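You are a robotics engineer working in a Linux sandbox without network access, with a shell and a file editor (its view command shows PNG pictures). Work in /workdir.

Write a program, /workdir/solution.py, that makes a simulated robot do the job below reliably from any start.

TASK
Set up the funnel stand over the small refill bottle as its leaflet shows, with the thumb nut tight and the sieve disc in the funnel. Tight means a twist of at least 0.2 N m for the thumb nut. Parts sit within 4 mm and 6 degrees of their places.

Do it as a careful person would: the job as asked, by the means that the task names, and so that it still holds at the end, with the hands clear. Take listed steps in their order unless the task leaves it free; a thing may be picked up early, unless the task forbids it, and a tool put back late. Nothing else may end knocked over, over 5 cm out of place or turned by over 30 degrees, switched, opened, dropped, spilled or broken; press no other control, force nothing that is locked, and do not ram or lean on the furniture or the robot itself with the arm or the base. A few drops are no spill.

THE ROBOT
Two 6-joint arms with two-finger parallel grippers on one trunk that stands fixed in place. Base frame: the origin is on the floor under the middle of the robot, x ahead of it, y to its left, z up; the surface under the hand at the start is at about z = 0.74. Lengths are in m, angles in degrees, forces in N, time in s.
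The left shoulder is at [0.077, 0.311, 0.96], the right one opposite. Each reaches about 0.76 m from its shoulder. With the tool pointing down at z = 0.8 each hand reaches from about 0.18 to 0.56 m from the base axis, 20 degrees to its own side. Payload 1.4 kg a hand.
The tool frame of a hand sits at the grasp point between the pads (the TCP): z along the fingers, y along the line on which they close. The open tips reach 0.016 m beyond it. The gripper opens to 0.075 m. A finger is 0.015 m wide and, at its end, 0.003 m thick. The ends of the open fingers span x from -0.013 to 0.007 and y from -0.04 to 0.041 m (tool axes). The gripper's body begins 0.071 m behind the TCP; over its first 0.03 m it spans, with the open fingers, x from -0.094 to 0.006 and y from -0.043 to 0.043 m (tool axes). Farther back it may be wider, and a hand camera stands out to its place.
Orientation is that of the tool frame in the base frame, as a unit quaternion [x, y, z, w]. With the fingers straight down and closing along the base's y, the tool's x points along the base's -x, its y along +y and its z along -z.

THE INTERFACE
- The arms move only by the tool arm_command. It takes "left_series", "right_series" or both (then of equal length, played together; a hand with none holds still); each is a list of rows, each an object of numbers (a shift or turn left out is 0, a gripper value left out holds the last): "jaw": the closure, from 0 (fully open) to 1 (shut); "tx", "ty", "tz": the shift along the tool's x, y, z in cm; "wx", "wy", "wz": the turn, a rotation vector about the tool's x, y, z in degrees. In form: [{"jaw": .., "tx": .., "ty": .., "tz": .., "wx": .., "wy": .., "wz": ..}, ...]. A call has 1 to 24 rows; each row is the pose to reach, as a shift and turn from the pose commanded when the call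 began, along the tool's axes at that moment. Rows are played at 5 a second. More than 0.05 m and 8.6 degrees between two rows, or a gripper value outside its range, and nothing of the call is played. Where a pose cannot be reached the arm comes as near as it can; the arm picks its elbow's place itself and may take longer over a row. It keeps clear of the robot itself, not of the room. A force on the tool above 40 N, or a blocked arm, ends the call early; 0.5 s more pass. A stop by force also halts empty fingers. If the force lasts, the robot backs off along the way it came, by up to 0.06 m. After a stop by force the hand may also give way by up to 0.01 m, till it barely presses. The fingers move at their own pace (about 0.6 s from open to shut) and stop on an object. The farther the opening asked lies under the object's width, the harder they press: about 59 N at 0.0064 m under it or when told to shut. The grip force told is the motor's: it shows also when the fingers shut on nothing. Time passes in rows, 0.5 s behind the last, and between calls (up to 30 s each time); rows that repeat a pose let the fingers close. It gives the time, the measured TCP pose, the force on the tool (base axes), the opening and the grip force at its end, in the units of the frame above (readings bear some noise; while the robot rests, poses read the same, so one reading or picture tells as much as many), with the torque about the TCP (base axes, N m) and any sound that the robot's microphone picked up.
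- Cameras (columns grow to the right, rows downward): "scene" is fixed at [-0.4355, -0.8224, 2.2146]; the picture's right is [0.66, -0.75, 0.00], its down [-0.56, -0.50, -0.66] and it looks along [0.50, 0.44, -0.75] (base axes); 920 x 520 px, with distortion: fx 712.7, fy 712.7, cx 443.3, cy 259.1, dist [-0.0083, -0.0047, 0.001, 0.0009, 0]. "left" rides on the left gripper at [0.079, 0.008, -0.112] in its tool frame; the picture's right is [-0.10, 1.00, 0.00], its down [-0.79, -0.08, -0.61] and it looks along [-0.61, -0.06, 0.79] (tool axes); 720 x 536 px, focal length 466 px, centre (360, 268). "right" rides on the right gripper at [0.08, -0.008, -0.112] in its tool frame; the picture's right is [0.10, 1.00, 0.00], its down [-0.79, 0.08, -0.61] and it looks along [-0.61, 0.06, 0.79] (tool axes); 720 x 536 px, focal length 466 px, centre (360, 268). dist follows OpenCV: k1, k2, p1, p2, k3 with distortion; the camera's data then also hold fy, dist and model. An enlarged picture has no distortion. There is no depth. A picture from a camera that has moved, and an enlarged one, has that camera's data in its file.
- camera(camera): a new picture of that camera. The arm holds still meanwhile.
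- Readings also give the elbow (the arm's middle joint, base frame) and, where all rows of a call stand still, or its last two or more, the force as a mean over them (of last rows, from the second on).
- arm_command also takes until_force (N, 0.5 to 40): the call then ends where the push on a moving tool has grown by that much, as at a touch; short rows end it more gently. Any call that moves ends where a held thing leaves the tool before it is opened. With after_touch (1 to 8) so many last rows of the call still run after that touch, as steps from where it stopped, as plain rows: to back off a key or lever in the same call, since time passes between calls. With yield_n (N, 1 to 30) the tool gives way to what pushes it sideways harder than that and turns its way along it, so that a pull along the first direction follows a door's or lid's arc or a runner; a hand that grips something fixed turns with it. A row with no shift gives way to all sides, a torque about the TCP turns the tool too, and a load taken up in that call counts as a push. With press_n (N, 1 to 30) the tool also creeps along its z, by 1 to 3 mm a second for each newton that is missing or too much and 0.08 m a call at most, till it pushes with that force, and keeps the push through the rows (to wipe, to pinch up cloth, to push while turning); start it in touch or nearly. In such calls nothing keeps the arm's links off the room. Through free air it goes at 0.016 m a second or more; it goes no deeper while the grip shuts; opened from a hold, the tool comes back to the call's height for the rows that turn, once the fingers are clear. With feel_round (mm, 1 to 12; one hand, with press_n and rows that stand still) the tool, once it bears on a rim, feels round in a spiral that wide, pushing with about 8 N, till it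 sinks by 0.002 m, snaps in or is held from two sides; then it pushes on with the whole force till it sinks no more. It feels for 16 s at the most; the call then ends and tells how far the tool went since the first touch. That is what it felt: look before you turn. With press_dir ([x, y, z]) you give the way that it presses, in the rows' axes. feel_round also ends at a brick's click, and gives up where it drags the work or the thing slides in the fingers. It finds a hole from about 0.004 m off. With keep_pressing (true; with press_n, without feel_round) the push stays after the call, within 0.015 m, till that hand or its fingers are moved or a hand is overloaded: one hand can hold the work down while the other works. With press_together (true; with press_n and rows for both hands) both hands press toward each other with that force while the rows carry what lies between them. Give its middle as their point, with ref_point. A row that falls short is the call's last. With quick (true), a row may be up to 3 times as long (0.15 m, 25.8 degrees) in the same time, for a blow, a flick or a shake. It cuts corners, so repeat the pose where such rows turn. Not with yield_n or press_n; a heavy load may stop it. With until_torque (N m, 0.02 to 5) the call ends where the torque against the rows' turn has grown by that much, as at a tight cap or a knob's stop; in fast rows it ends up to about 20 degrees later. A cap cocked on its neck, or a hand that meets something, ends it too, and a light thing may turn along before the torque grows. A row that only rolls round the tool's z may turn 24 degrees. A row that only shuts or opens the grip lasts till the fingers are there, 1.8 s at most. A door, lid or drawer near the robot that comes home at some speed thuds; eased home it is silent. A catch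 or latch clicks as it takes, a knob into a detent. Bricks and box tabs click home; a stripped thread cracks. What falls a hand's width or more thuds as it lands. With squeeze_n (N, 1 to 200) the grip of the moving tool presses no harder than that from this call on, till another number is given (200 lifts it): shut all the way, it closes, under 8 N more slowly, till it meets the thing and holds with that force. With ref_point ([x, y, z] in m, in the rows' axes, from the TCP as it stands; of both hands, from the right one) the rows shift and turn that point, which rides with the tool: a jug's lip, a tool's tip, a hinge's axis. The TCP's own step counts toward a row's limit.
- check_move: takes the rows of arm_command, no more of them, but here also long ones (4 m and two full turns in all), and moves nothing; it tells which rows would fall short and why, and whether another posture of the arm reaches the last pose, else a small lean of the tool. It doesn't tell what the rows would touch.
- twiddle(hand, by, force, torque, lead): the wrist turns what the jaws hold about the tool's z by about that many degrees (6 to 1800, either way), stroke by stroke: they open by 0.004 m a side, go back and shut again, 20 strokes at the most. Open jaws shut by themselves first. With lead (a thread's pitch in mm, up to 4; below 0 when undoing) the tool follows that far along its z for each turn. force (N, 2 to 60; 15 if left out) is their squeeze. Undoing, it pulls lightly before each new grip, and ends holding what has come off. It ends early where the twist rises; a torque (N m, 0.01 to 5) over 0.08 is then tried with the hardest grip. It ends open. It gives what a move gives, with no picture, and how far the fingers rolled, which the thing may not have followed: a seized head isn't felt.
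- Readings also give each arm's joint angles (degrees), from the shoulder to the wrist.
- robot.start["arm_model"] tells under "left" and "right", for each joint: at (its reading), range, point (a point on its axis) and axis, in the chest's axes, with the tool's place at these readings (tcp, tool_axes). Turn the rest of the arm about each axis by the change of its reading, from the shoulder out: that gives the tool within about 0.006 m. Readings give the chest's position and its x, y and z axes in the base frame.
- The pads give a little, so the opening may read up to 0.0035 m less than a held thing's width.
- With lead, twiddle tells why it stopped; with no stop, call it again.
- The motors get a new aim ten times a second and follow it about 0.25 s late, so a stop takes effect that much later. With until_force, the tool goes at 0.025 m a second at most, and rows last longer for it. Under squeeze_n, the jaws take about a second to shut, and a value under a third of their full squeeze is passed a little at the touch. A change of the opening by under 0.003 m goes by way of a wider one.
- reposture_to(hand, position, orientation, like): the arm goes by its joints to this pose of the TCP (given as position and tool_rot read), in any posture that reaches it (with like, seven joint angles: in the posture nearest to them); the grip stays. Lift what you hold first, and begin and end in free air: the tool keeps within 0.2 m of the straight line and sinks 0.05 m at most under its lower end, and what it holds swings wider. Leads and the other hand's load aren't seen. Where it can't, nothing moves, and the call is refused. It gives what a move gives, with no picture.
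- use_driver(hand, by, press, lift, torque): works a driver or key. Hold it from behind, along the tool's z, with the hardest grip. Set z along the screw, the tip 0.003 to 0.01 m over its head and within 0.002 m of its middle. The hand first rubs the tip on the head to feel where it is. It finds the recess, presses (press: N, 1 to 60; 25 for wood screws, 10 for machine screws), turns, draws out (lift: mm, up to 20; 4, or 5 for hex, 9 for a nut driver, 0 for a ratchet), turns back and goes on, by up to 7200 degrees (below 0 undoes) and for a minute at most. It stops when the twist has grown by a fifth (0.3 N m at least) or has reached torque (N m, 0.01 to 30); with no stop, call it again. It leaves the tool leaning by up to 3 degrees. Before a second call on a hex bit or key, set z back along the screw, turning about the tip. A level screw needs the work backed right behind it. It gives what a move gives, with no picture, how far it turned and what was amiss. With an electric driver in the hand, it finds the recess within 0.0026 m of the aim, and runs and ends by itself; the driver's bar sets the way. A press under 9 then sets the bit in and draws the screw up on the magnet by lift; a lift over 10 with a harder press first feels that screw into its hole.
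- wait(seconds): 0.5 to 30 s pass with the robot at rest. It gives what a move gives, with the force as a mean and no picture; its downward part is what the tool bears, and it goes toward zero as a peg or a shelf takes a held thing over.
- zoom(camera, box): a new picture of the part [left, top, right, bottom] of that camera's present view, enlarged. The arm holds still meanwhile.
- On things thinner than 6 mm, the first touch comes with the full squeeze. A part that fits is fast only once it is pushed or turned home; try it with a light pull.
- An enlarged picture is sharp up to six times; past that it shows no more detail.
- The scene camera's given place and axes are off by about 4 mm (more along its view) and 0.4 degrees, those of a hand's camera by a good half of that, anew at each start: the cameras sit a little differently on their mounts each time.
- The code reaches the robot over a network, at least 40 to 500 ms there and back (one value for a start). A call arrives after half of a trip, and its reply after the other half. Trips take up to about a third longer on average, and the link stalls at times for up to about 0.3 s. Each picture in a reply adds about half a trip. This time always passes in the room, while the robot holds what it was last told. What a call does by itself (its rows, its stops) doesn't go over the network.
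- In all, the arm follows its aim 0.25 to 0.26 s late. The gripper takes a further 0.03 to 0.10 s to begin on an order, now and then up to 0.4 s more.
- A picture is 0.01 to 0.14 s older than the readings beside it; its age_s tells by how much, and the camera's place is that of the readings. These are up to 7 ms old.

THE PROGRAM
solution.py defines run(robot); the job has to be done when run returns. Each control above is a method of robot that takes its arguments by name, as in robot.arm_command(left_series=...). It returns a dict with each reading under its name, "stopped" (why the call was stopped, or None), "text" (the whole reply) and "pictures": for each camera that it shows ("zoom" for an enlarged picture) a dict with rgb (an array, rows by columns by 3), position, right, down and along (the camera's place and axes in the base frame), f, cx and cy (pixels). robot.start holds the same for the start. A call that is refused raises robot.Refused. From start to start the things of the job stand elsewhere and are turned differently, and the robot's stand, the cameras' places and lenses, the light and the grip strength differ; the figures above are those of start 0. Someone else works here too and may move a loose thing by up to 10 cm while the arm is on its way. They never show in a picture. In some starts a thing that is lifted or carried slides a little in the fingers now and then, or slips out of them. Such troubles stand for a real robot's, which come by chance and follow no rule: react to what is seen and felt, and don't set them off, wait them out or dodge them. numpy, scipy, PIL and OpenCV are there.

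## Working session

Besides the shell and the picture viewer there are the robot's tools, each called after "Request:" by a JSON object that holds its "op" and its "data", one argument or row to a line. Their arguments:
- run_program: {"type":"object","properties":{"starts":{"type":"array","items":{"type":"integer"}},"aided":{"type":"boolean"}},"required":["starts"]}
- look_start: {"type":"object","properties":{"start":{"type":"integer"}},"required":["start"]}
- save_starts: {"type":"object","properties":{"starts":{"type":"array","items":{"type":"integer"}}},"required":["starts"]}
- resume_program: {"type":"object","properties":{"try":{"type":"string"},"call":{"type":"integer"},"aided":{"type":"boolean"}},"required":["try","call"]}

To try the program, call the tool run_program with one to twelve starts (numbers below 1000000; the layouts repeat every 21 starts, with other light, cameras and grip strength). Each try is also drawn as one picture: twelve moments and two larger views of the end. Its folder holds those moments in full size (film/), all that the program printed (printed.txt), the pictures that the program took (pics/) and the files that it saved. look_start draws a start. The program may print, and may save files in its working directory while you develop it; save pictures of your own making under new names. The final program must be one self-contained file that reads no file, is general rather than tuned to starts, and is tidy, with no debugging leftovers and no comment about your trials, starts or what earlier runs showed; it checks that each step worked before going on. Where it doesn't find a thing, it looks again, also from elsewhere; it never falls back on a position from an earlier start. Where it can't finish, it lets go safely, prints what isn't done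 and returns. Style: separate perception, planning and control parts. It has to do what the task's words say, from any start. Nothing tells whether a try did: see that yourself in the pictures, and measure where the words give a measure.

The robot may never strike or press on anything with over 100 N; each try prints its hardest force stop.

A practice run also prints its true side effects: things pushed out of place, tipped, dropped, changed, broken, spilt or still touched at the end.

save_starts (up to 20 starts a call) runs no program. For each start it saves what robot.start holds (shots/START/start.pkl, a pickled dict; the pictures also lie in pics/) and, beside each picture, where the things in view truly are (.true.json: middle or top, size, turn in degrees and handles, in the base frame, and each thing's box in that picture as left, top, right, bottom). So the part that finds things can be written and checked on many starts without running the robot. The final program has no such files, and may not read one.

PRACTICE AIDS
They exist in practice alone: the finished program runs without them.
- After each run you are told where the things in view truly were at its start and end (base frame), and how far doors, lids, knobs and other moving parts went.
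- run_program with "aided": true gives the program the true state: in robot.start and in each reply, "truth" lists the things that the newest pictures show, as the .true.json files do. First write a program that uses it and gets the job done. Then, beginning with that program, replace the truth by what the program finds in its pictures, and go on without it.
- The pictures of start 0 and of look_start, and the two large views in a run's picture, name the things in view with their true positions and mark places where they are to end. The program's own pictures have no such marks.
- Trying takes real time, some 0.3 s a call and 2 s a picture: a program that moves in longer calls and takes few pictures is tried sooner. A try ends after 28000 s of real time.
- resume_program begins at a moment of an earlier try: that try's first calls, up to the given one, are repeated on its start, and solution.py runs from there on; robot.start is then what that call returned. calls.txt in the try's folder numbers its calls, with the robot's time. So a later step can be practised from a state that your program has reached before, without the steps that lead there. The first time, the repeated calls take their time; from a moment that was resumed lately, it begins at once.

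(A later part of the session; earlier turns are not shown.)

View /workdir/tmp/a.png

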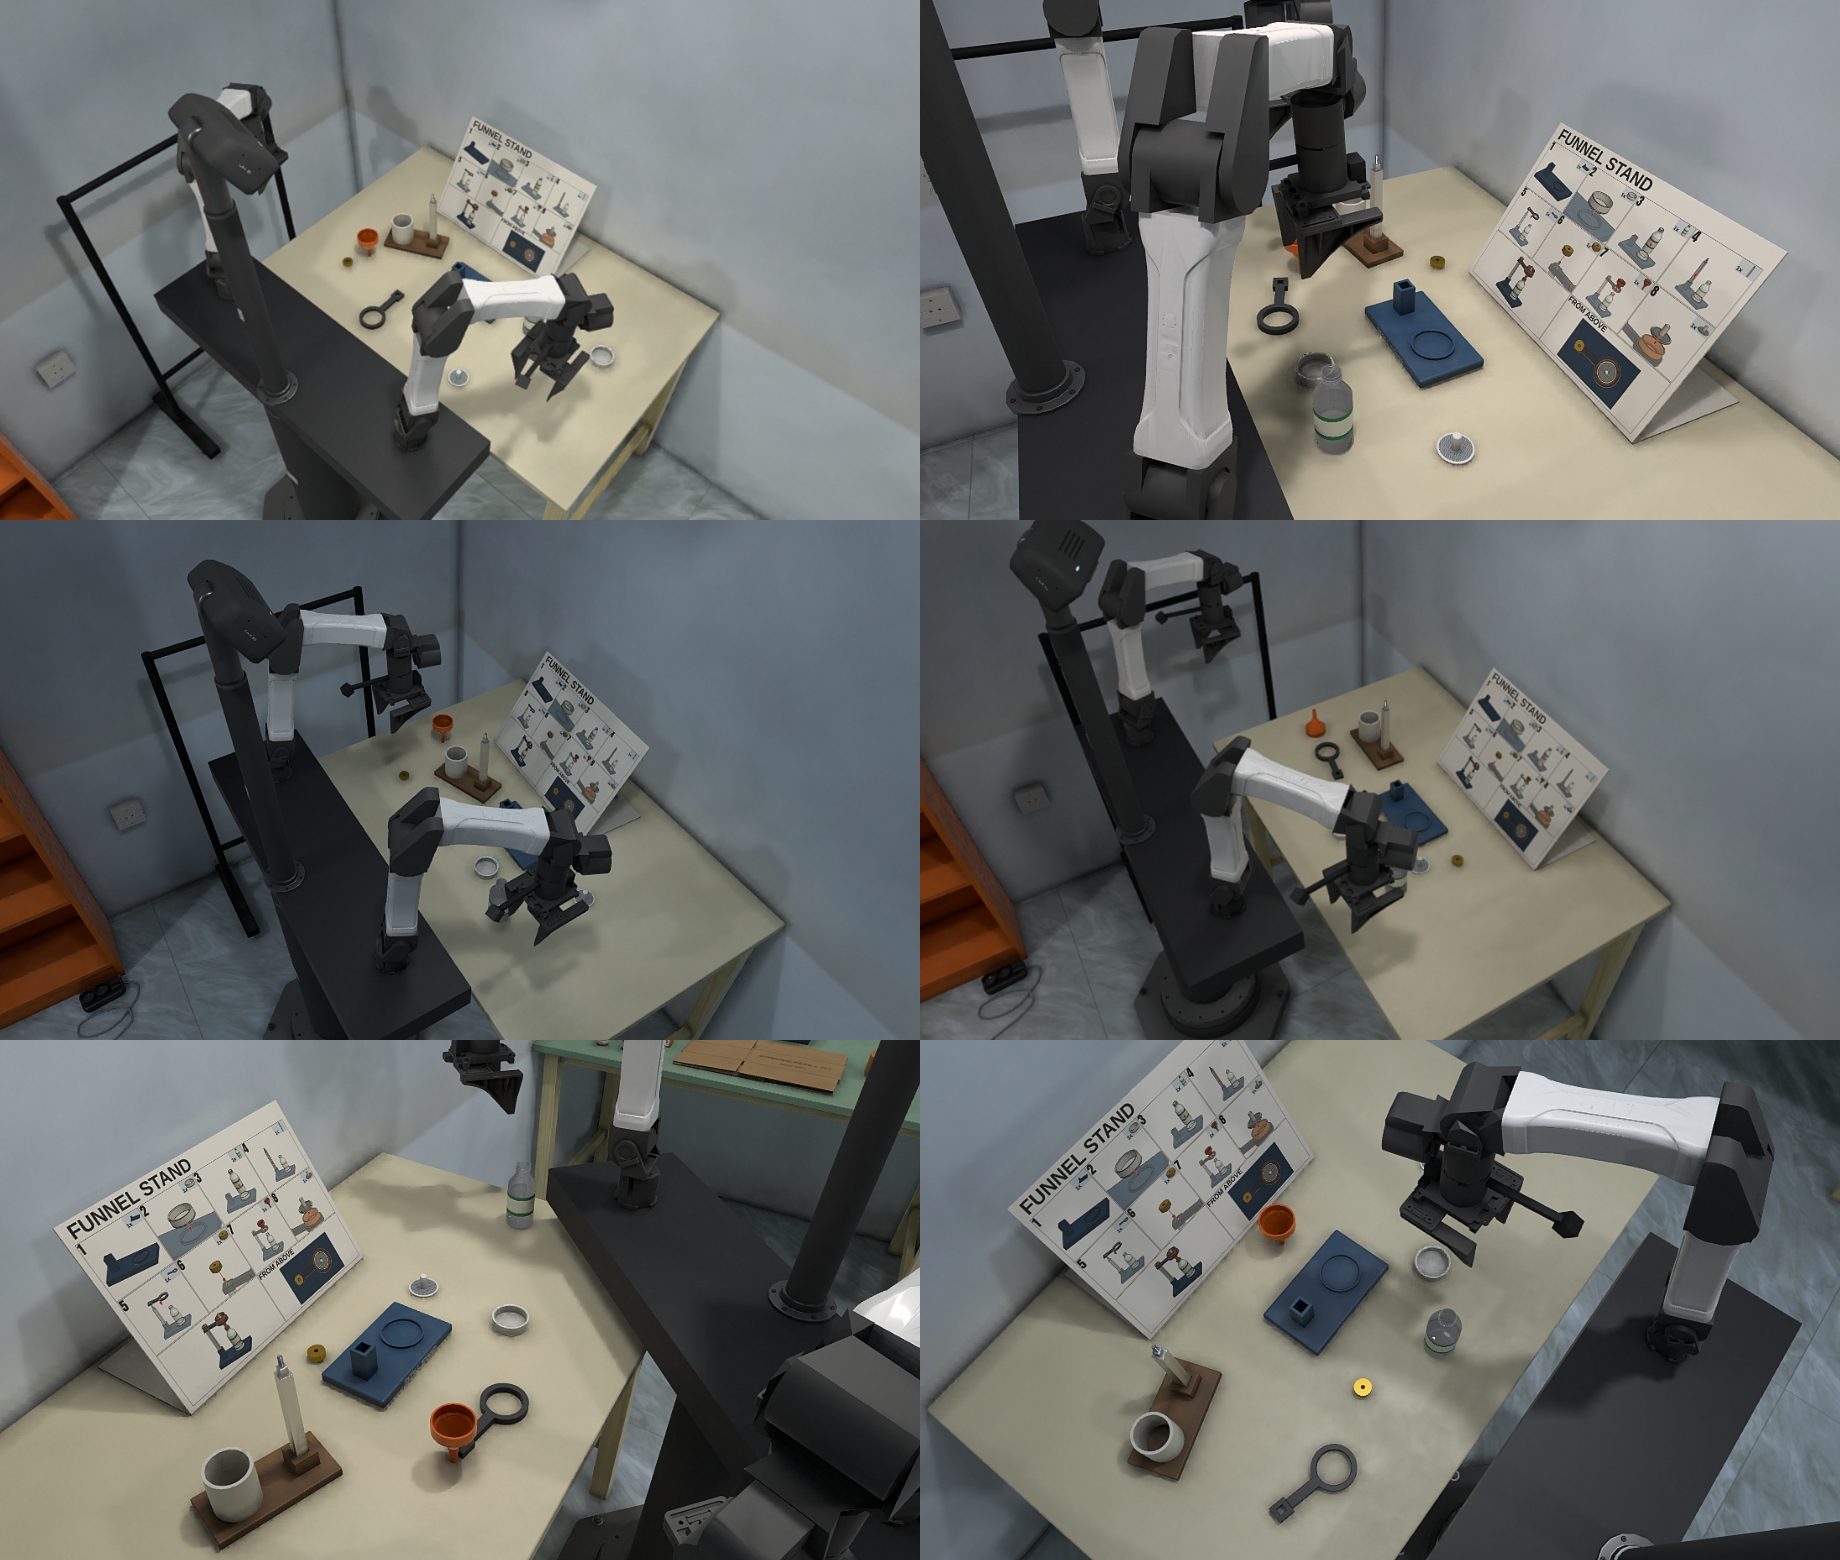

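View /workdir/tmp/b.png

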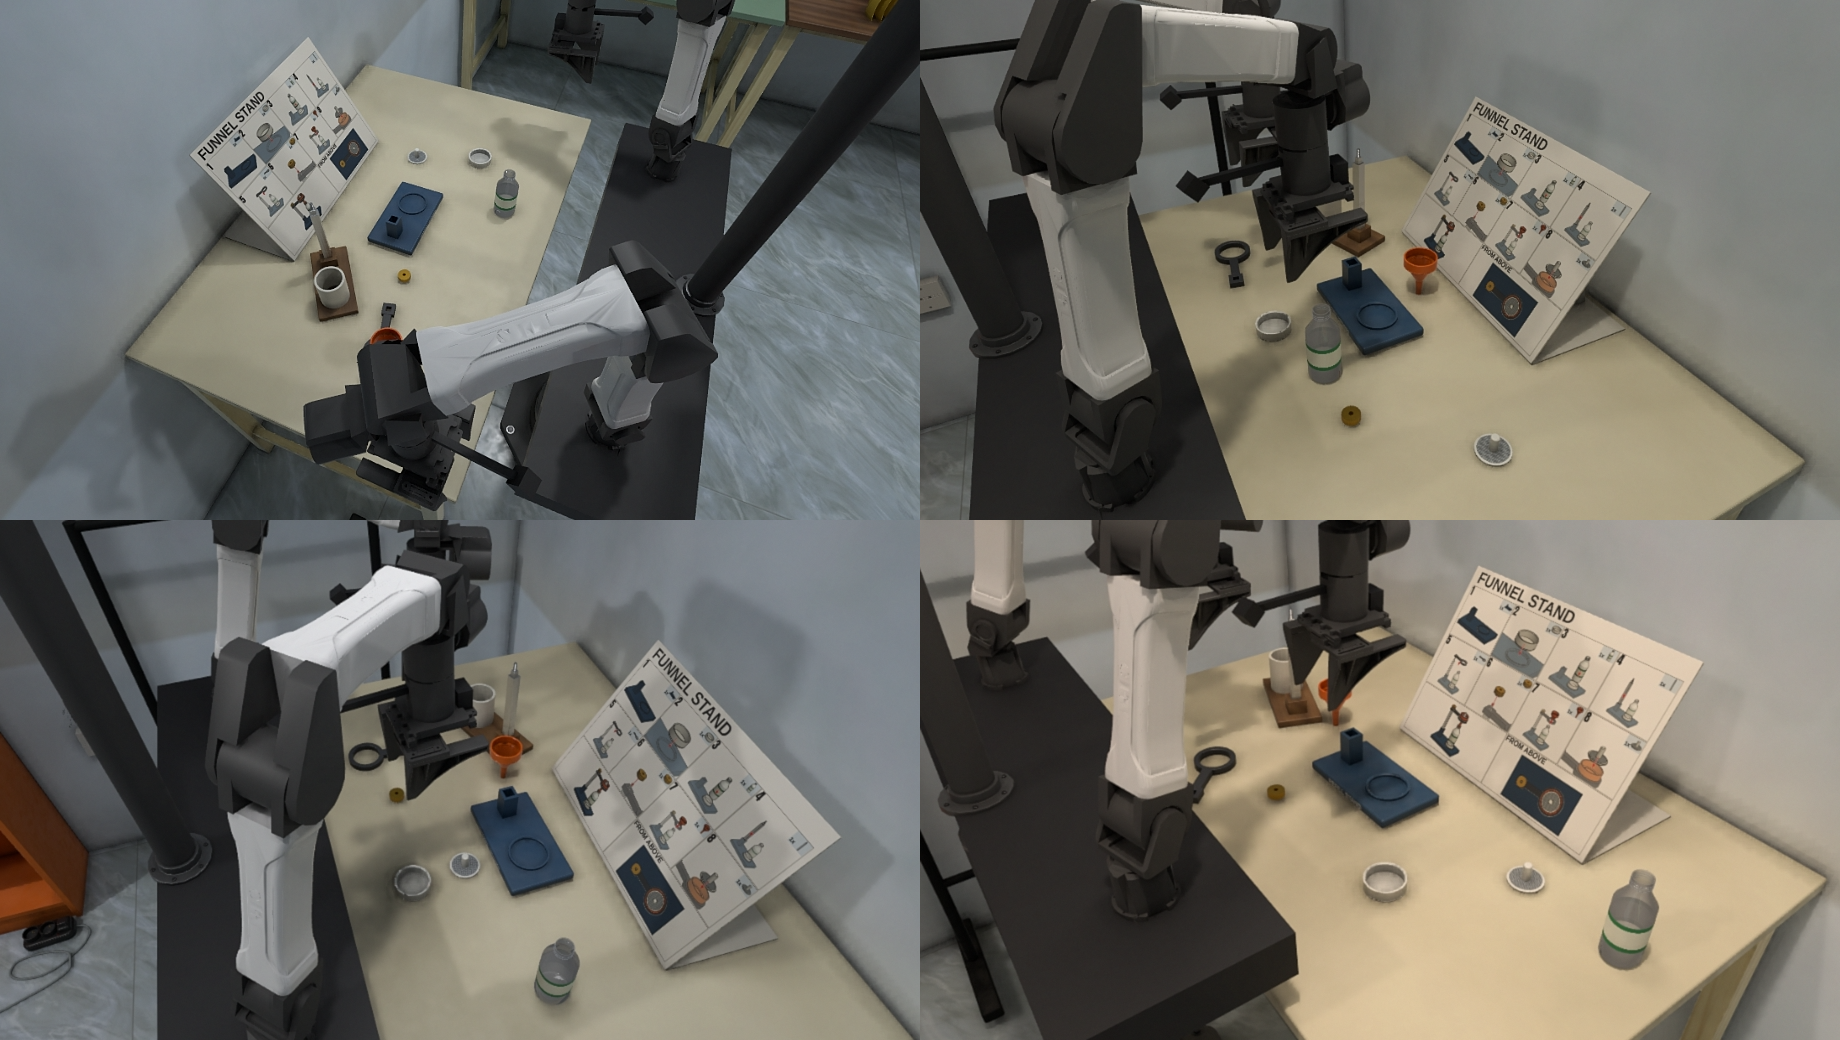

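Request:
{"op": "save_starts", "data": {
  "starts": [10,11,12,13,14,15,16,17,18,19,20,21,22,23,24,25,26,27,28,29]
}}

```text
shots/10: start.pkl, pics/000_scene.true.json, pics/000_right.true.json, pics/000_left.true.json
shots/11: start.pkl, pics/000_scene.true.json, pics/000_right.true.json, pics/000_left.true.json
shots/12: start.pkl, pics/000_scene.true.json, pics/000_right.true.json, pics/000_left.true.json
shots/13: start.pkl, pics/000_scene.true.json, pics/000_right.true.json, pics/000_left.true.json
shots/14: start.pkl, pics/000_scene.true.json, pics/000_right.true.json, pics/000_left.true.json
shots/15: start.pkl, pics/000_scene.true.json, pics/000_right.true.json, pics/000_left.true.json
shots/16: start.pkl, pics/000_scene.true.json, pics/000_right.true.json, pics/000_left.true.json
shots/17: start.pkl, pics/000_scene.true.json, pics/000_right.true.json, pics/000_left.true.json
shots/18: start.pkl, pics/000_scene.true.json, pics/000_right.true.json, pics/000_left.true.json
shots/19: start.pkl, pics/000_scene.true.json, pics/000_right.true.json, pics/000_left.true.json
shots/20: start.pkl, pics/000_scene.true.json, pics/000_right.true.json, pics/000_left.true.json
shots/21: start.pkl, pics/000_scene.true.json, pics/000_right.true.json, pics/000_left.true.json
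shots/22: start.pkl, pics/000_scene.true.json, pics/000_right.true.json, pics/000_left.true.json
shots/23: start.pkl, pics/000_scene.true.json, pics/000_right.true.json, pics/000_left.true.json
shots/24: start.pkl, pics/000_scene.true.json, pics/000_right.true.json, pics/000_left.true.json
shots/25: start.pkl, pics/000_scene.true.json, pics/000_right.true.json, pics/000_left.true.json
shots/26: start.pkl, pics/000_scene.true.json, pics/000_right.true.json, pics/000_left.true.json
shots/27: start.pkl, pics/000_scene.true.json, pics/000_right.true.json, pics/000_left.true.json
shots/28: start.pkl, pics/000_scene.true.json, pics/000_right.true.json, pics/000_left.true.json
shots/29: start.pkl, pics/000_scene.true.json, pics/000_right.true.json, pics/000_left.true.json
```

```bash
cd /workdir && python3 -c "
import json,cv2,numpy as np,pickle
ims=[]
for s in range(10,25):
    t=json.load(open(f'shots/{s}/pics/000_scene.true.json'))
    d=pickle.load(open(f'shots/{s}/start.pkl','rb'))
    print(s, d['pictures']['scene']['position'], d['left_position'], d['right_position'])
    print('   ','; '.join(f\"{th['name'].split()[-1]} {th['centre']} y{th['yaw']:.0f}\"+(f\" TILT{th['tilt']}\" if th['tilt'] else '') for th in t['things']))
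    ims.append(d['pictures']['scene']['rgb'][:,:,::-1])
cv2.imwrite('tmp/a.png',np.vstack([np.hstack(ims[i:i+2]) for i in (0,2,4)]))
cv2.imwrite('tmp/b.png',np.vstack([np.hstack(ims[i:i+2]) for i in (6,8,10)]))
"
```

```text
10 [-0.5071 -0.9303  2.0106] [0.3284, 0.2222, 0.9787] [0.2941, -0.413, 0.9763]
    cup [0.562, -0.18, 0.749] y90; bottle [0.291, -0.162, 0.802] y-168; post [0.516, 0.271, 0.849] y-93; arm [0.302, 0.23, 0.746] y163; funnel [0.339, 0.28, 0.779] y-110; disc [0.378, -0.143, 0.755] y-79; nut [0.336, 0.107, 0.747] y6; holder [0.519, 0.321, 0.78] y-93; base [0.47, 0.05, 0.774] y-90
11 [-0.2313  0.6701  1.8684] [0.2695, 0.4502, 0.9784] [0.2914, -0.1622, 1.0244]
    cup [0.35, -0.09, 0.749] y167; bottle [0.569, -0.264, 0.802] y-44; post [0.564, 0.1, 0.849] y-99; arm [0.259, 0.145, 0.746] y-141; funnel [0.4, 0.241, 0.779] y-72; disc [0.397, -0.512, 0.755] y51; nut [0.326, -0.26, 0.747] y41; base [0.47, -0.1, 0.774] y-90
12 [ 0.4151 -0.7695  1.4038] [0.2792, 0.1857, 1.012] [0.3195, -0.099, 0.9789]
    cup [0.331, -0.043, 0.749] y-94; bottle [0.382, -0.134, 0.802] y110; post [0.49, 0.173, 0.849] y-109; arm [0.302, 0.132, 0.746] y78; funnel [0.568, 0.218, 0.779] y-42; disc [0.522, -0.286, 0.755] y-36; nut [0.693, 0.159, 0.747] y-124; base [0.52, -0.1, 0.774] y-90; holder [0.506, 0.22, 0.78] y-109; leaflet [0.747, -0.155, 0.873] y-79
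13 [0.489  0.5202 1.6397] [0.2907, 0.4152, 0.976] [0.2235, -0.5047, 0.9778]
    cup [0.397, -0.289, 0.749] y-87; bottle [0.312, -0.379, 0.802] y45; post [0.697, 0.018, 0.849] y-118; arm [0.515, 0.166, 0.746] y29; funnel [0.479, 0.009, 0.779] y-66; disc [0.293, -0.17, 0.755] y111; nut [0.393, -0.138, 0.747] y-147
14 [-0.2616 -0.9093  2.1756] [0.3179, 0.2347, 0.978] [0.2975, -0.4041, 0.9759]
    cup [0.317, 0.003, 0.749] y-133; bottle [0.39, -0.248, 0.802] y32; post [0.528, 0.247, 0.849] y-85; arm [0.26, 0.222, 0.746] y165; funnel [0.39, 0.222, 0.779] y116; disc [0.545, -0.298, 0.755] y150; nut [0.633, 0.169, 0.747] y-139; holder [0.524, 0.297, 0.78] y-85; base [0.47, 0.0, 0.774] y-90
15 [ 0.2259 -0.0733  1.7725] [0.3295, 0.2145, 0.9777] [0.2868, -0.4206, 0.9743]
    cup [0.374, 0.019, 0.749] y-87; bottle [0.49, -0.277, 0.802] y39; post [0.56, 0.16, 0.849] y-90; arm [0.421, 0.236, 0.746] y87; funnel [0.484, 0.263, 0.779] y8; disc [0.39, -0.199, 0.755] y-17; nut [0.506, 0.088, 0.747] y147; holder [0.56, 0.21, 0.78] y-90; base [0.52, -0.05, 0.774] y-90
16 [ 0.1906 -0.3042  1.74  ] [0.3214, 0.2298, 0.9792] [0.296, -0.4056, 0.9743]
    cup [0.517, -0.199, 0.749] y113; bottle [0.526, -0.052, 0.802] y111; post [0.49, 0.365, 0.849] y-119; arm [0.364, 0.289, 0.746] y110; funnel [0.368, 0.218, 0.779] y-51; disc [0.393, -0.116, 0.755] y172; nut [0.364, 0.127, 0.747] y-66; base [0.52, 0.1, 0.774] y-90; holder [0.514, 0.409, 0.78] y-119
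17 [0.1546 0.4836 1.6843] [0.2688, 0.4531, 0.9987] [0.2532, -0.4716, 0.977]
    cup [0.568, -0.39, 0.749] y96; bottle [0.48, -0.235, 0.802] y-115; post [0.536, 0.114, 0.849] y-114; arm [0.393, 0.234, 0.746] y-111; funnel [0.39, 0.265, 0.779] y145; disc [0.297, -0.334, 0.755] y57; nut [0.374, -0.054, 0.747] y-124
18 [0.2218 0.6229 1.4528] [0.2961, 0.1537, 1.0118] [0.2573, -0.0892, 1.0034]
    cup [0.306, -0.076, 0.749] y-132; bottle [0.269, -0.25, 0.802] y-116; post [0.532, 0.162, 0.849] y-81; arm [0.287, 0.068, 0.746] y132; funnel [0.309, 0.204, 0.779] y0; disc [0.455, -0.369, 0.755] y41; nut [0.584, 0.087, 0.747] y-103; base [0.47, -0.05, 0.774] y-90; holder [0.524, 0.211, 0.78] y-81
19 [0.0996 0.6398 1.3933] [0.2951, 0.157, 0.9786] [0.2883, -0.4257, 0.978]
    cup [0.406, 0.113, 0.749] y-76; bottle [0.364, -0.181, 0.802] y-175; post [0.539, 0.119, 0.849] y-107; arm [0.285, 0.169, 0.746] y127; funnel [0.391, 0.249, 0.779] y-50; disc [0.527, -0.363, 0.755] y111; nut [0.234, -0.074, 0.747] y-88; holder [0.553, 0.167, 0.78] y-107; base [0.47, -0.05, 0.774] y-90
20 [0.1511 0.6338 1.6219] [0.2444, 0.4824, 0.978] [0.2678, -0.0583, 0.9785]
    cup [0.414, -0.21, 0.749] y-23; bottle [0.547, -0.246, 0.802] y73; post [0.564, 0.147, 0.849] y-82; arm [0.387, 0.224, 0.746] y54; funnel [0.571, 0.326, 0.779] y-146; disc [0.236, -0.217, 0.755] y-174; nut [0.363, 0.017, 0.747] y9; base [0.47, -0.05, 0.774] y-90; holder [0.556, 0.197, 0.78] y-82
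21 [ 0.0848 -0.7585  1.5169] [0.305, 0.1345, 0.979] [0.3149, -0.1174, 0.9776]
    cup [0.567, -0.464, 0.749] y-38; bottle [0.524, -0.285, 0.802] y33; post [0.573, 0.097, 0.849] y-66; arm [0.319, 0.047, 0.746] y-179; funnel [0.433, 0.21, 0.779] y-97; disc [0.292, -0.236, 0.755] y-166; nut [0.37, 0.231, 0.747] y-61; base [0.52, -0.1, 0.774] y-90; holder [0.553, 0.142, 0.78] y-66
22 [ 0.1344 -0.6366  1.4447] [0.2733, 0.1911, 1.0197] [0.272, -0.0219, 1.0041]
    cup [0.292, 0.0, 0.749] y112; bottle [0.27, -0.125, 0.802] y117; post [0.512, 0.251, 0.849] y-83; arm [0.294, 0.173, 0.746] y-111; funnel [0.364, 0.249, 0.779] y73; disc [0.406, -0.206, 0.755] y-53; nut [0.597, 0.166, 0.747] y-99; base [0.47, 0.0, 0.774] y-90; holder [0.506, 0.3, 0.78] y-83
23 [ 0.0038 -1.0059  1.5163] [0.2782, 0.1873, 1.0153] [0.2585, -0.0927, 1.0177]
    cup [0.393, -0.144, 0.749] y-53; bottle [0.349, -0.263, 0.802] y73; post [0.53, 0.082, 0.849] y-70; arm [0.324, 0.032, 0.746] y125; funnel [0.535, 0.296, 0.779] y-61; disc [0.542, -0.33, 0.755] y-127; nut [0.372, 0.227, 0.747] y24; holder [0.513, 0.129, 0.78] y-70; base [0.52, -0.1, 0.774] y-90
24 [ 0.2968 -0.7397  1.5853] [0.292, 0.4137, 0.9775] [0.2207, -0.5072, 0.9784]
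    cup [0.403, -0.156, 0.749] y159; bottle [0.427, -0.366, 0.802] y73; post [0.628, 0.014, 0.849] y-93; arm [0.496, 0.077, 0.746] y79; funnel [0.518, 0.21, 0.779] y-115 TILT180; disc [0.508, -0.342, 0.755] y70; nut [0.591, -0.379, 0.747] y-56
```

View /workdir/tmp/a.png

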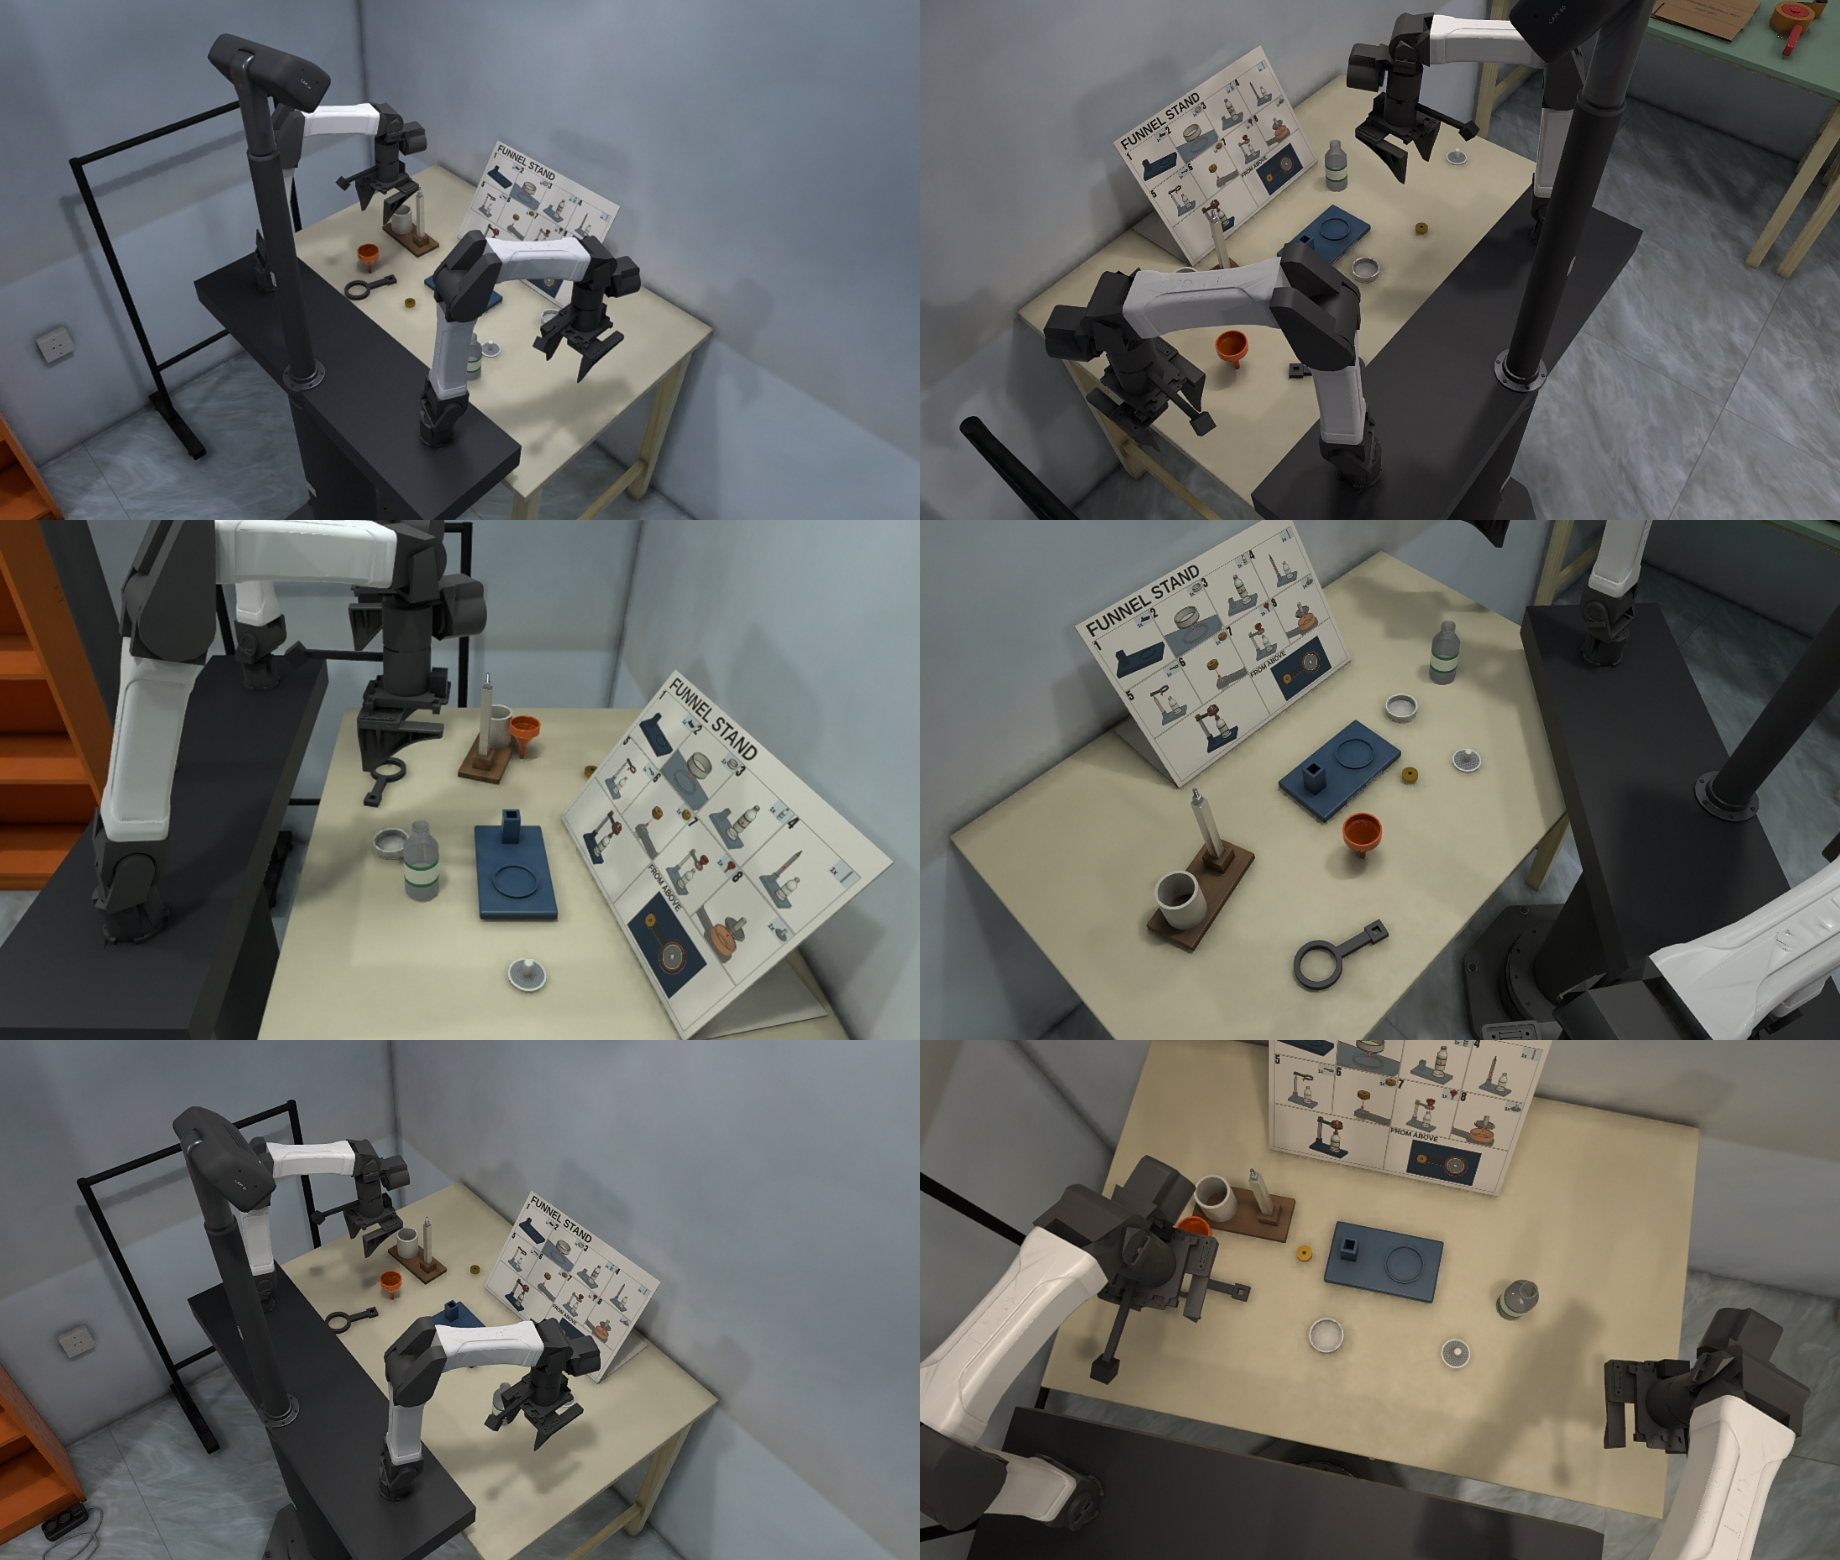

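View /workdir/tmp/b.png

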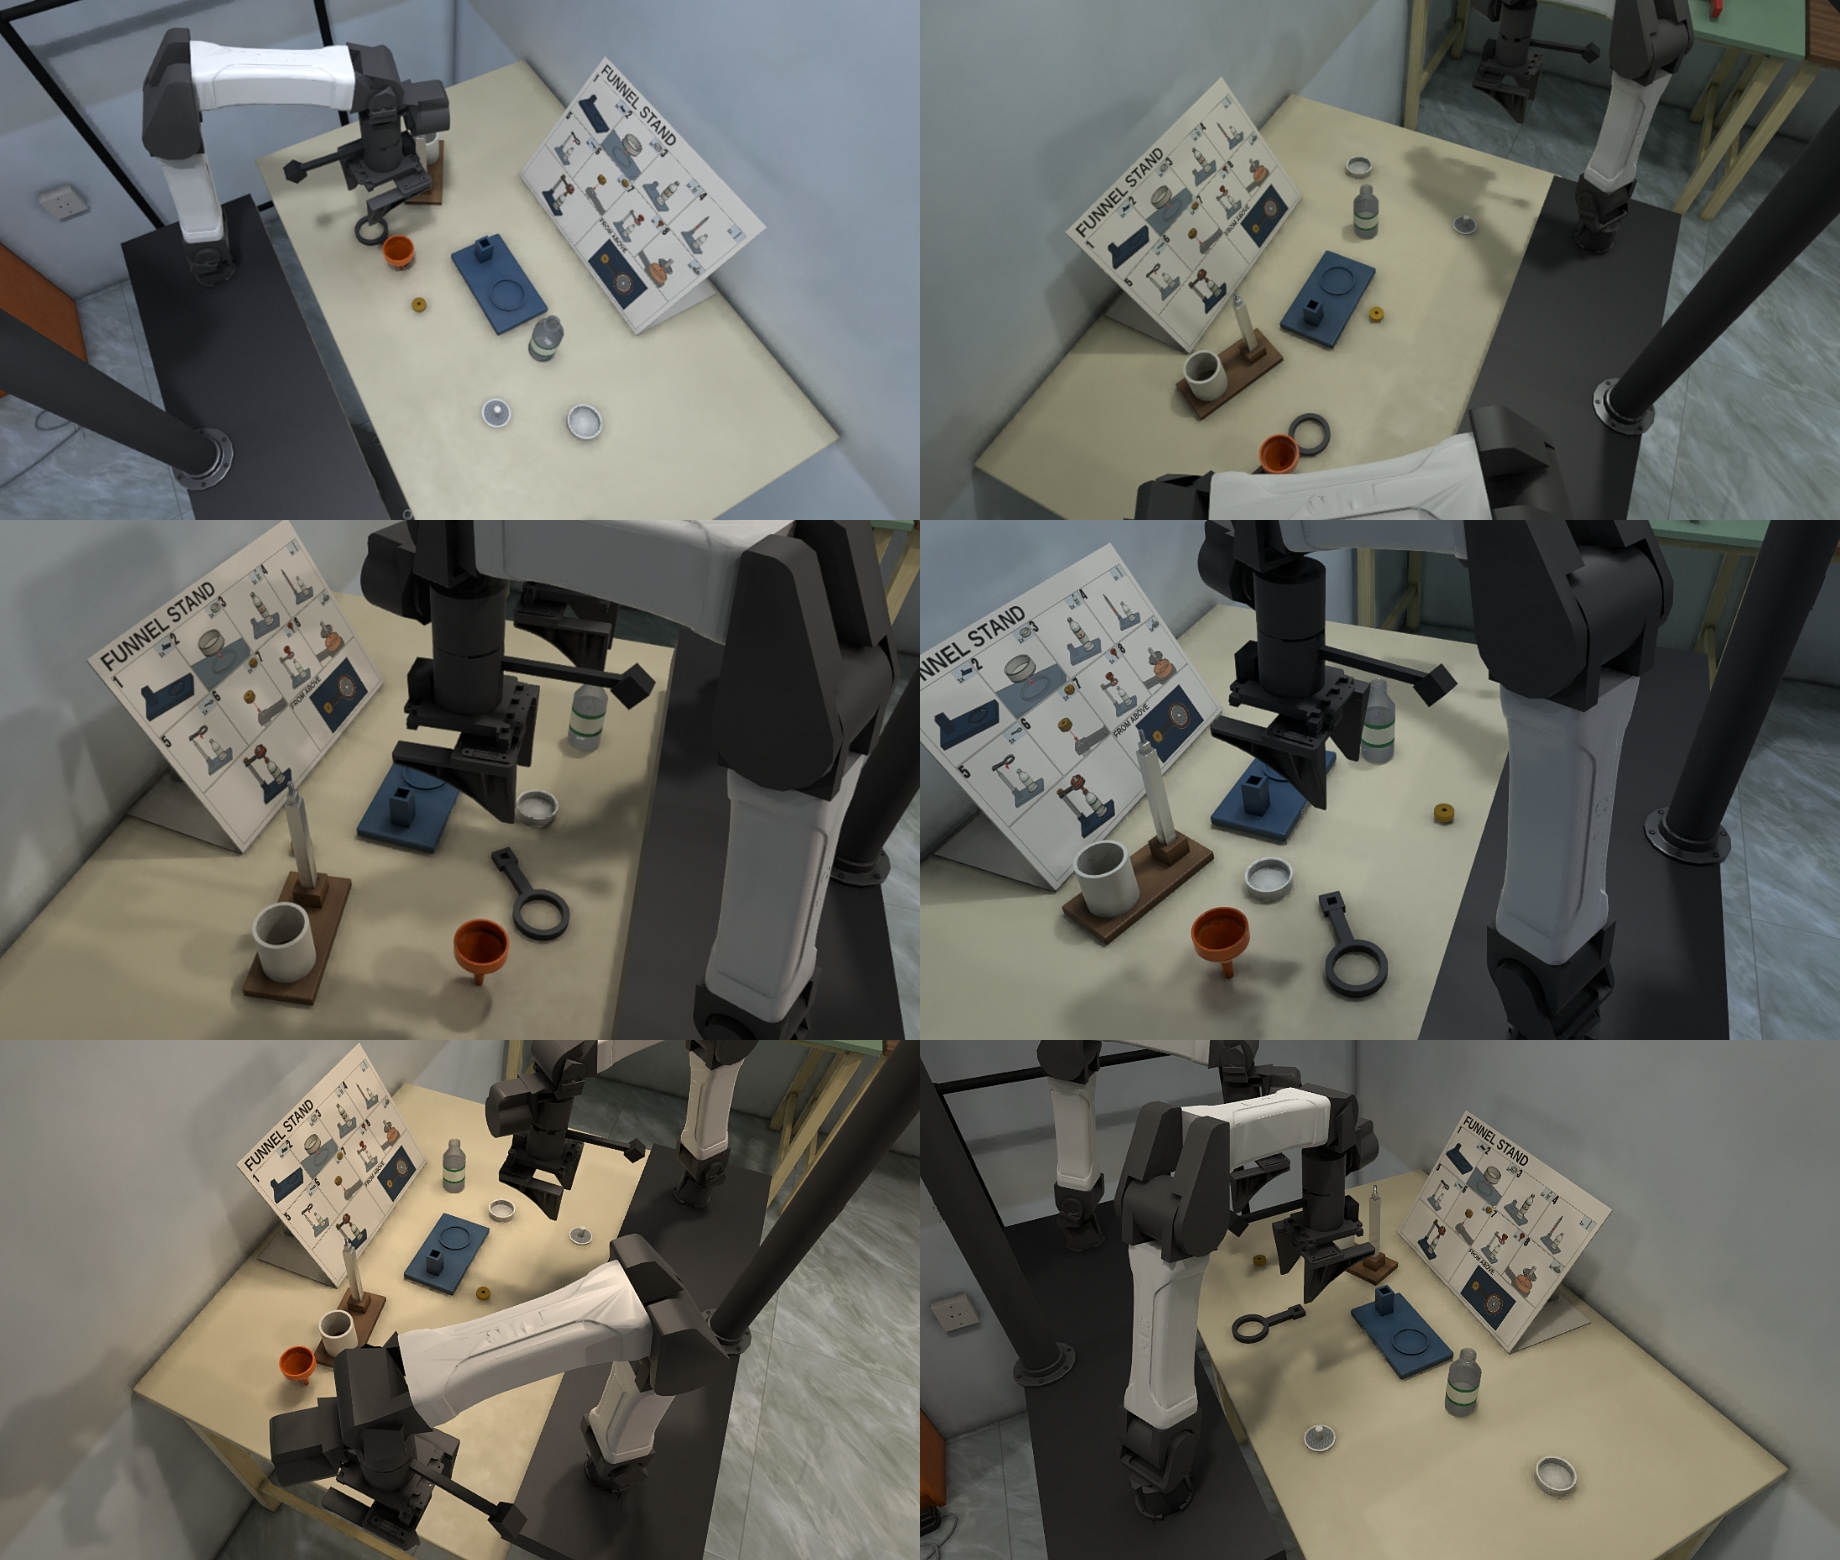

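```bash
cd /workdir && pip list 2>/dev/null | head -40; python3 -c "
import json,cv2,numpy as np,pickle,glob
np.set_printoptions(precision=4,suppress=True,linewidth=200)
L={}
for s in range(30):
    for c in ('scene','left','right'):
        t=json.load(open(f'shots/{s}/pics/000_{c}.true.json'))
        for th in t['things']: L.setdefault(s%21,{})[th['name'].split()[-1]]=th
for l in range(21):
    print(l,'; '.join(f\"{k} {L[l][k]['centre'][:2]} y{L[l][k]['yaw']:.0f}\" for k in ('base','holder','leaflet') if k in L[l]))
json.dump(L,open('layouts.json','w'))
for s in (0,1,7,9):
    d=pickle.load(open(f'shots/{s}/start.pkl','rb'))
    for a in ('left','right'):
        m=d['arm_model'][a]; P=np.array(m['point']);A=np.array(m['axis']);T=np.array(m['tcp']);R=np.array(m['tool_axes'])
        print(s,a,m['at'],P[0],np.linalg.norm(P[3]-P[1]).round(4),np.linalg.norm(P[4]-P[3]).round(4),R@(P[4]-T),R@(P[5]-T),R@(P[6]-T),R@A[6])
print(d['pictures']['left'].keys(), d['pictures']['left']['f'])
for s in range(0,30,3):
    d=pickle.load(open(f'shots/{s}/start.pkl','rb'))
    from scipy.spatial.transform import Rotation as Rot
    o=[]
    for a in ('left','right'):
        R=Rot.from_quat(d[a+'_tool_rot']).as_matrix();p=d['pictures'][a]
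        o+=[R.T@(p['position']-d[a+'_position']),R.T@p['along'],p['f'],p['cx'],p['cy'],p['rgb'].shape[:2],p.get('dist')]
    print(*o, d['pictures']['scene']['f'],d['pictures']['scene']['rgb'].shape)
"
```

```text
0 base [0.52, -0.1] y-90; holder [0.553, 0.142] y-66
1 base [0.47, 0.0] y-90; holder [0.506, 0.3] y-83
2 base [0.52, -0.1] y-90; holder [0.513, 0.129] y-70
3 
4 base [0.509, -0.156] y-135; leaflet [0.722, -0.323] y-134
5 base [0.52, -0.1] y-90; holder [0.576, 0.197] y-71
6 base [0.57, -0.05] y-90; holder [0.64, 0.171] y-53
7 base [0.47, -0.05] y-90; holder [0.535, 0.197] y-69
8 base [0.47, -0.05] y-90; holder [0.526, 0.224] y-73; leaflet [0.683, -0.122] y-93
9 base [0.47, -0.15] y-90; holder [0.501, 0.151] y-110; leaflet [0.695, -0.254] y-92
10 base [0.47, 0.05] y-90; holder [0.519, 0.321] y-93
11 base [0.47, -0.1] y-90
12 base [0.52, -0.1] y-90; holder [0.506, 0.22] y-109; leaflet [0.747, -0.155] y-79
13 
14 base [0.47, 0.0] y-90; holder [0.524, 0.297] y-85
15 base [0.52, -0.05] y-90; holder [0.56, 0.21] y-90
16 base [0.52, 0.1] y-90; holder [0.514, 0.409] y-119
17 
18 base [0.47, -0.05] y-90; holder [0.524, 0.211] y-81
19 base [0.47, -0.05] y-90; holder [0.553, 0.167] y-107
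20 base [0.47, -0.05] y-90; holder [0.556, 0.197] y-82
0 left [-32.86, 4.95, 0.0, 100.1, 74.91, 90.64, -32.81] [ 0.06    0.3    -0.0409] 0.264 0.2522 [-0.0436  0.0007 -0.2402] [-0.0772  0.0214 -0.1662] [-0.044   0.     -0.1309] [ 0.     -0.     -0.9999]
0 right [-33.82, 5.0, 0.0, 100.04, 74.64, 90.59, -33.93] [ 0.06   -0.3    -0.0409] 0.264 0.2523 [-0.0436 -0.0006 -0.2403] [-0.0768 -0.022  -0.1663] [-0.044 -0.    -0.131] [0.     0.     0.9999]
1 left [7.68, 2.55, 0.0, 93.59, 83.71, 90.23, 7.7] [ 0.06    0.3    -0.0409] 0.264 0.2522 [-0.0439  0.0002 -0.2404] [-0.0831 -0.0052 -0.1664] [-0.044   0.0001 -0.1311] [ 0.  0. -1.]
1 right [47.12, 23.18, 0.0, 76.96, 79.64, 89.77, 46.86] [ 0.06   -0.3    -0.0409] 0.264 0.2523 [-0.0437  0.0002 -0.2403] [-0.071   0.0288 -0.1664] [-0.044  0.    -0.131] [-0.  0.  1.]
7 left [33.53, 19.93, 0.0, 81.24, 78.18, 90.27, 33.36] [ 0.06    0.3    -0.0409] 0.264 0.2522 [-0.0442  0.0003 -0.2403] [-0.077  -0.0218 -0.1663] [-0.044  0.    -0.131] [ 0. -0. -1.]
7 right [27.07, 9.02, 0.0, 95.19, 75.65, 89.67, 27.2] [ 0.06   -0.3    -0.0409] 0.264 0.2522 [-0.0438  0.0003 -0.2403] [-0.0791  0.018  -0.1663] [-0.0439 -0.0001 -0.131 ] [ 0. -0.  1.]
9 left [44.21, 17.08, 0.0, 85.02, 77.47, 90.29, 44.06] [ 0.06    0.3    -0.0409] 0.264 0.2523 [-0.0442  0.0002 -0.2403] [-0.0724 -0.0275 -0.1663] [-0.044 -0.    -0.131] [ 0.     -0.     -1.0001]
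9 right [17.19, 14.92, 0.0, 87.99, 76.88, 89.58, 17.21] [ 0.06   -0.3    -0.0409] 0.264 0.2523 [-0.0438  0.0006 -0.2403] [-0.0817  0.0117 -0.1663] [-0.044 -0.    -0.131] [0.     0.     1.0001]
dict_keys(['position', 'right', 'down', 'along', 'f', 'cx', 'cy', 'age_s', 'rgb']) 466.2
[ 0.0787  0.0079 -0.1121] [-0.6101 -0.0591  0.7901] 466.2 360.0 268.0 (536, 720) None [ 0.0792 -0.0074 -0.112 ] [-0.6105  0.0601  0.7897] 466.2 360.0 268.0 (536, 720) None 712.7 (520, 920, 3)
[ 0.0809  0.0076 -0.1122] [-0.6103 -0.0591  0.79  ] 466.2 360.0 268.0 (536, 720) None [ 0.0802 -0.0084 -0.112 ] [-0.6093  0.0593  0.7907] 466.2 360.0 268.0 (536, 720) None 712.7 (520, 920, 3)
[ 0.0808  0.0074 -0.1122] [-0.6081 -0.0615  0.7915] 466.2 360.0 268.0 (536, 720) None [ 0.0798 -0.0079 -0.112 ] [-0.6077  0.0572  0.7921] 466.2 360.0 268.0 (536, 720) None 494.7 (520, 920, 3)
[ 0.0811  0.0077 -0.1125] [-0.6094 -0.0584  0.7907] 466.2 360.0 268.0 (536, 720) None [ 0.08   -0.0083 -0.1118] [-0.608   0.0602  0.7916] 466.2 360.0 268.0 (536, 720) None 712.7 (520, 920, 3)
[ 0.0783  0.0079 -0.112 ] [-0.6101 -0.059   0.7901] 466.2 360.0 268.0 (536, 720) None [ 0.0787 -0.0073 -0.1119] [-0.6091  0.059   0.7908] 466.2 360.0 268.0 (536, 720) None 605.8 (520, 920, 3)
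[ 0.0781  0.0083 -0.1126] [-0.6092 -0.0604  0.7908] 466.2 360.0 268.0 (536, 720) None [ 0.079  -0.0075 -0.1119] [-0.6093  0.0592  0.7906] 466.2 360.0 268.0 (536, 720) None 615.9 (520, 920, 3)
[ 0.0783  0.0078 -0.1122] [-0.6103 -0.0601  0.7899] 466.2 360.0 268.0 (536, 720) None [ 0.0786 -0.0078 -0.1118] [-0.6093  0.0617  0.7906] 466.2 360.0 268.0 (536, 720) None 712.7 (520, 920, 3)
[ 0.0804  0.0081 -0.1123] [-0.6089 -0.0586  0.7912] 466.2 360.0 268.0 (536, 720) None [ 0.0799 -0.0077 -0.1118] [-0.6092  0.0602  0.7907] 466.2 360.0 268.0 (536, 720) None 596.0 (520, 920, 3)
[ 0.0802  0.0068 -0.1125] [-0.6084 -0.0593  0.7914] 466.2 360.0 268.0 (536, 720) None [ 0.0796 -0.0088 -0.1119] [-0.6088  0.0617  0.7909] 466.2 360.0 268.0 (536, 720) None 676.5 (520, 920, 3)
[ 0.0804  0.0086 -0.1124] [-0.6103 -0.0617  0.7899] 466.2 360.0 268.0 (536, 720) None [ 0.08   -0.0072 -0.1118] [-0.6093  0.0579  0.7909] 466.2 360.0 268.0 (536, 720) None 712.7 (520, 920, 3)
```

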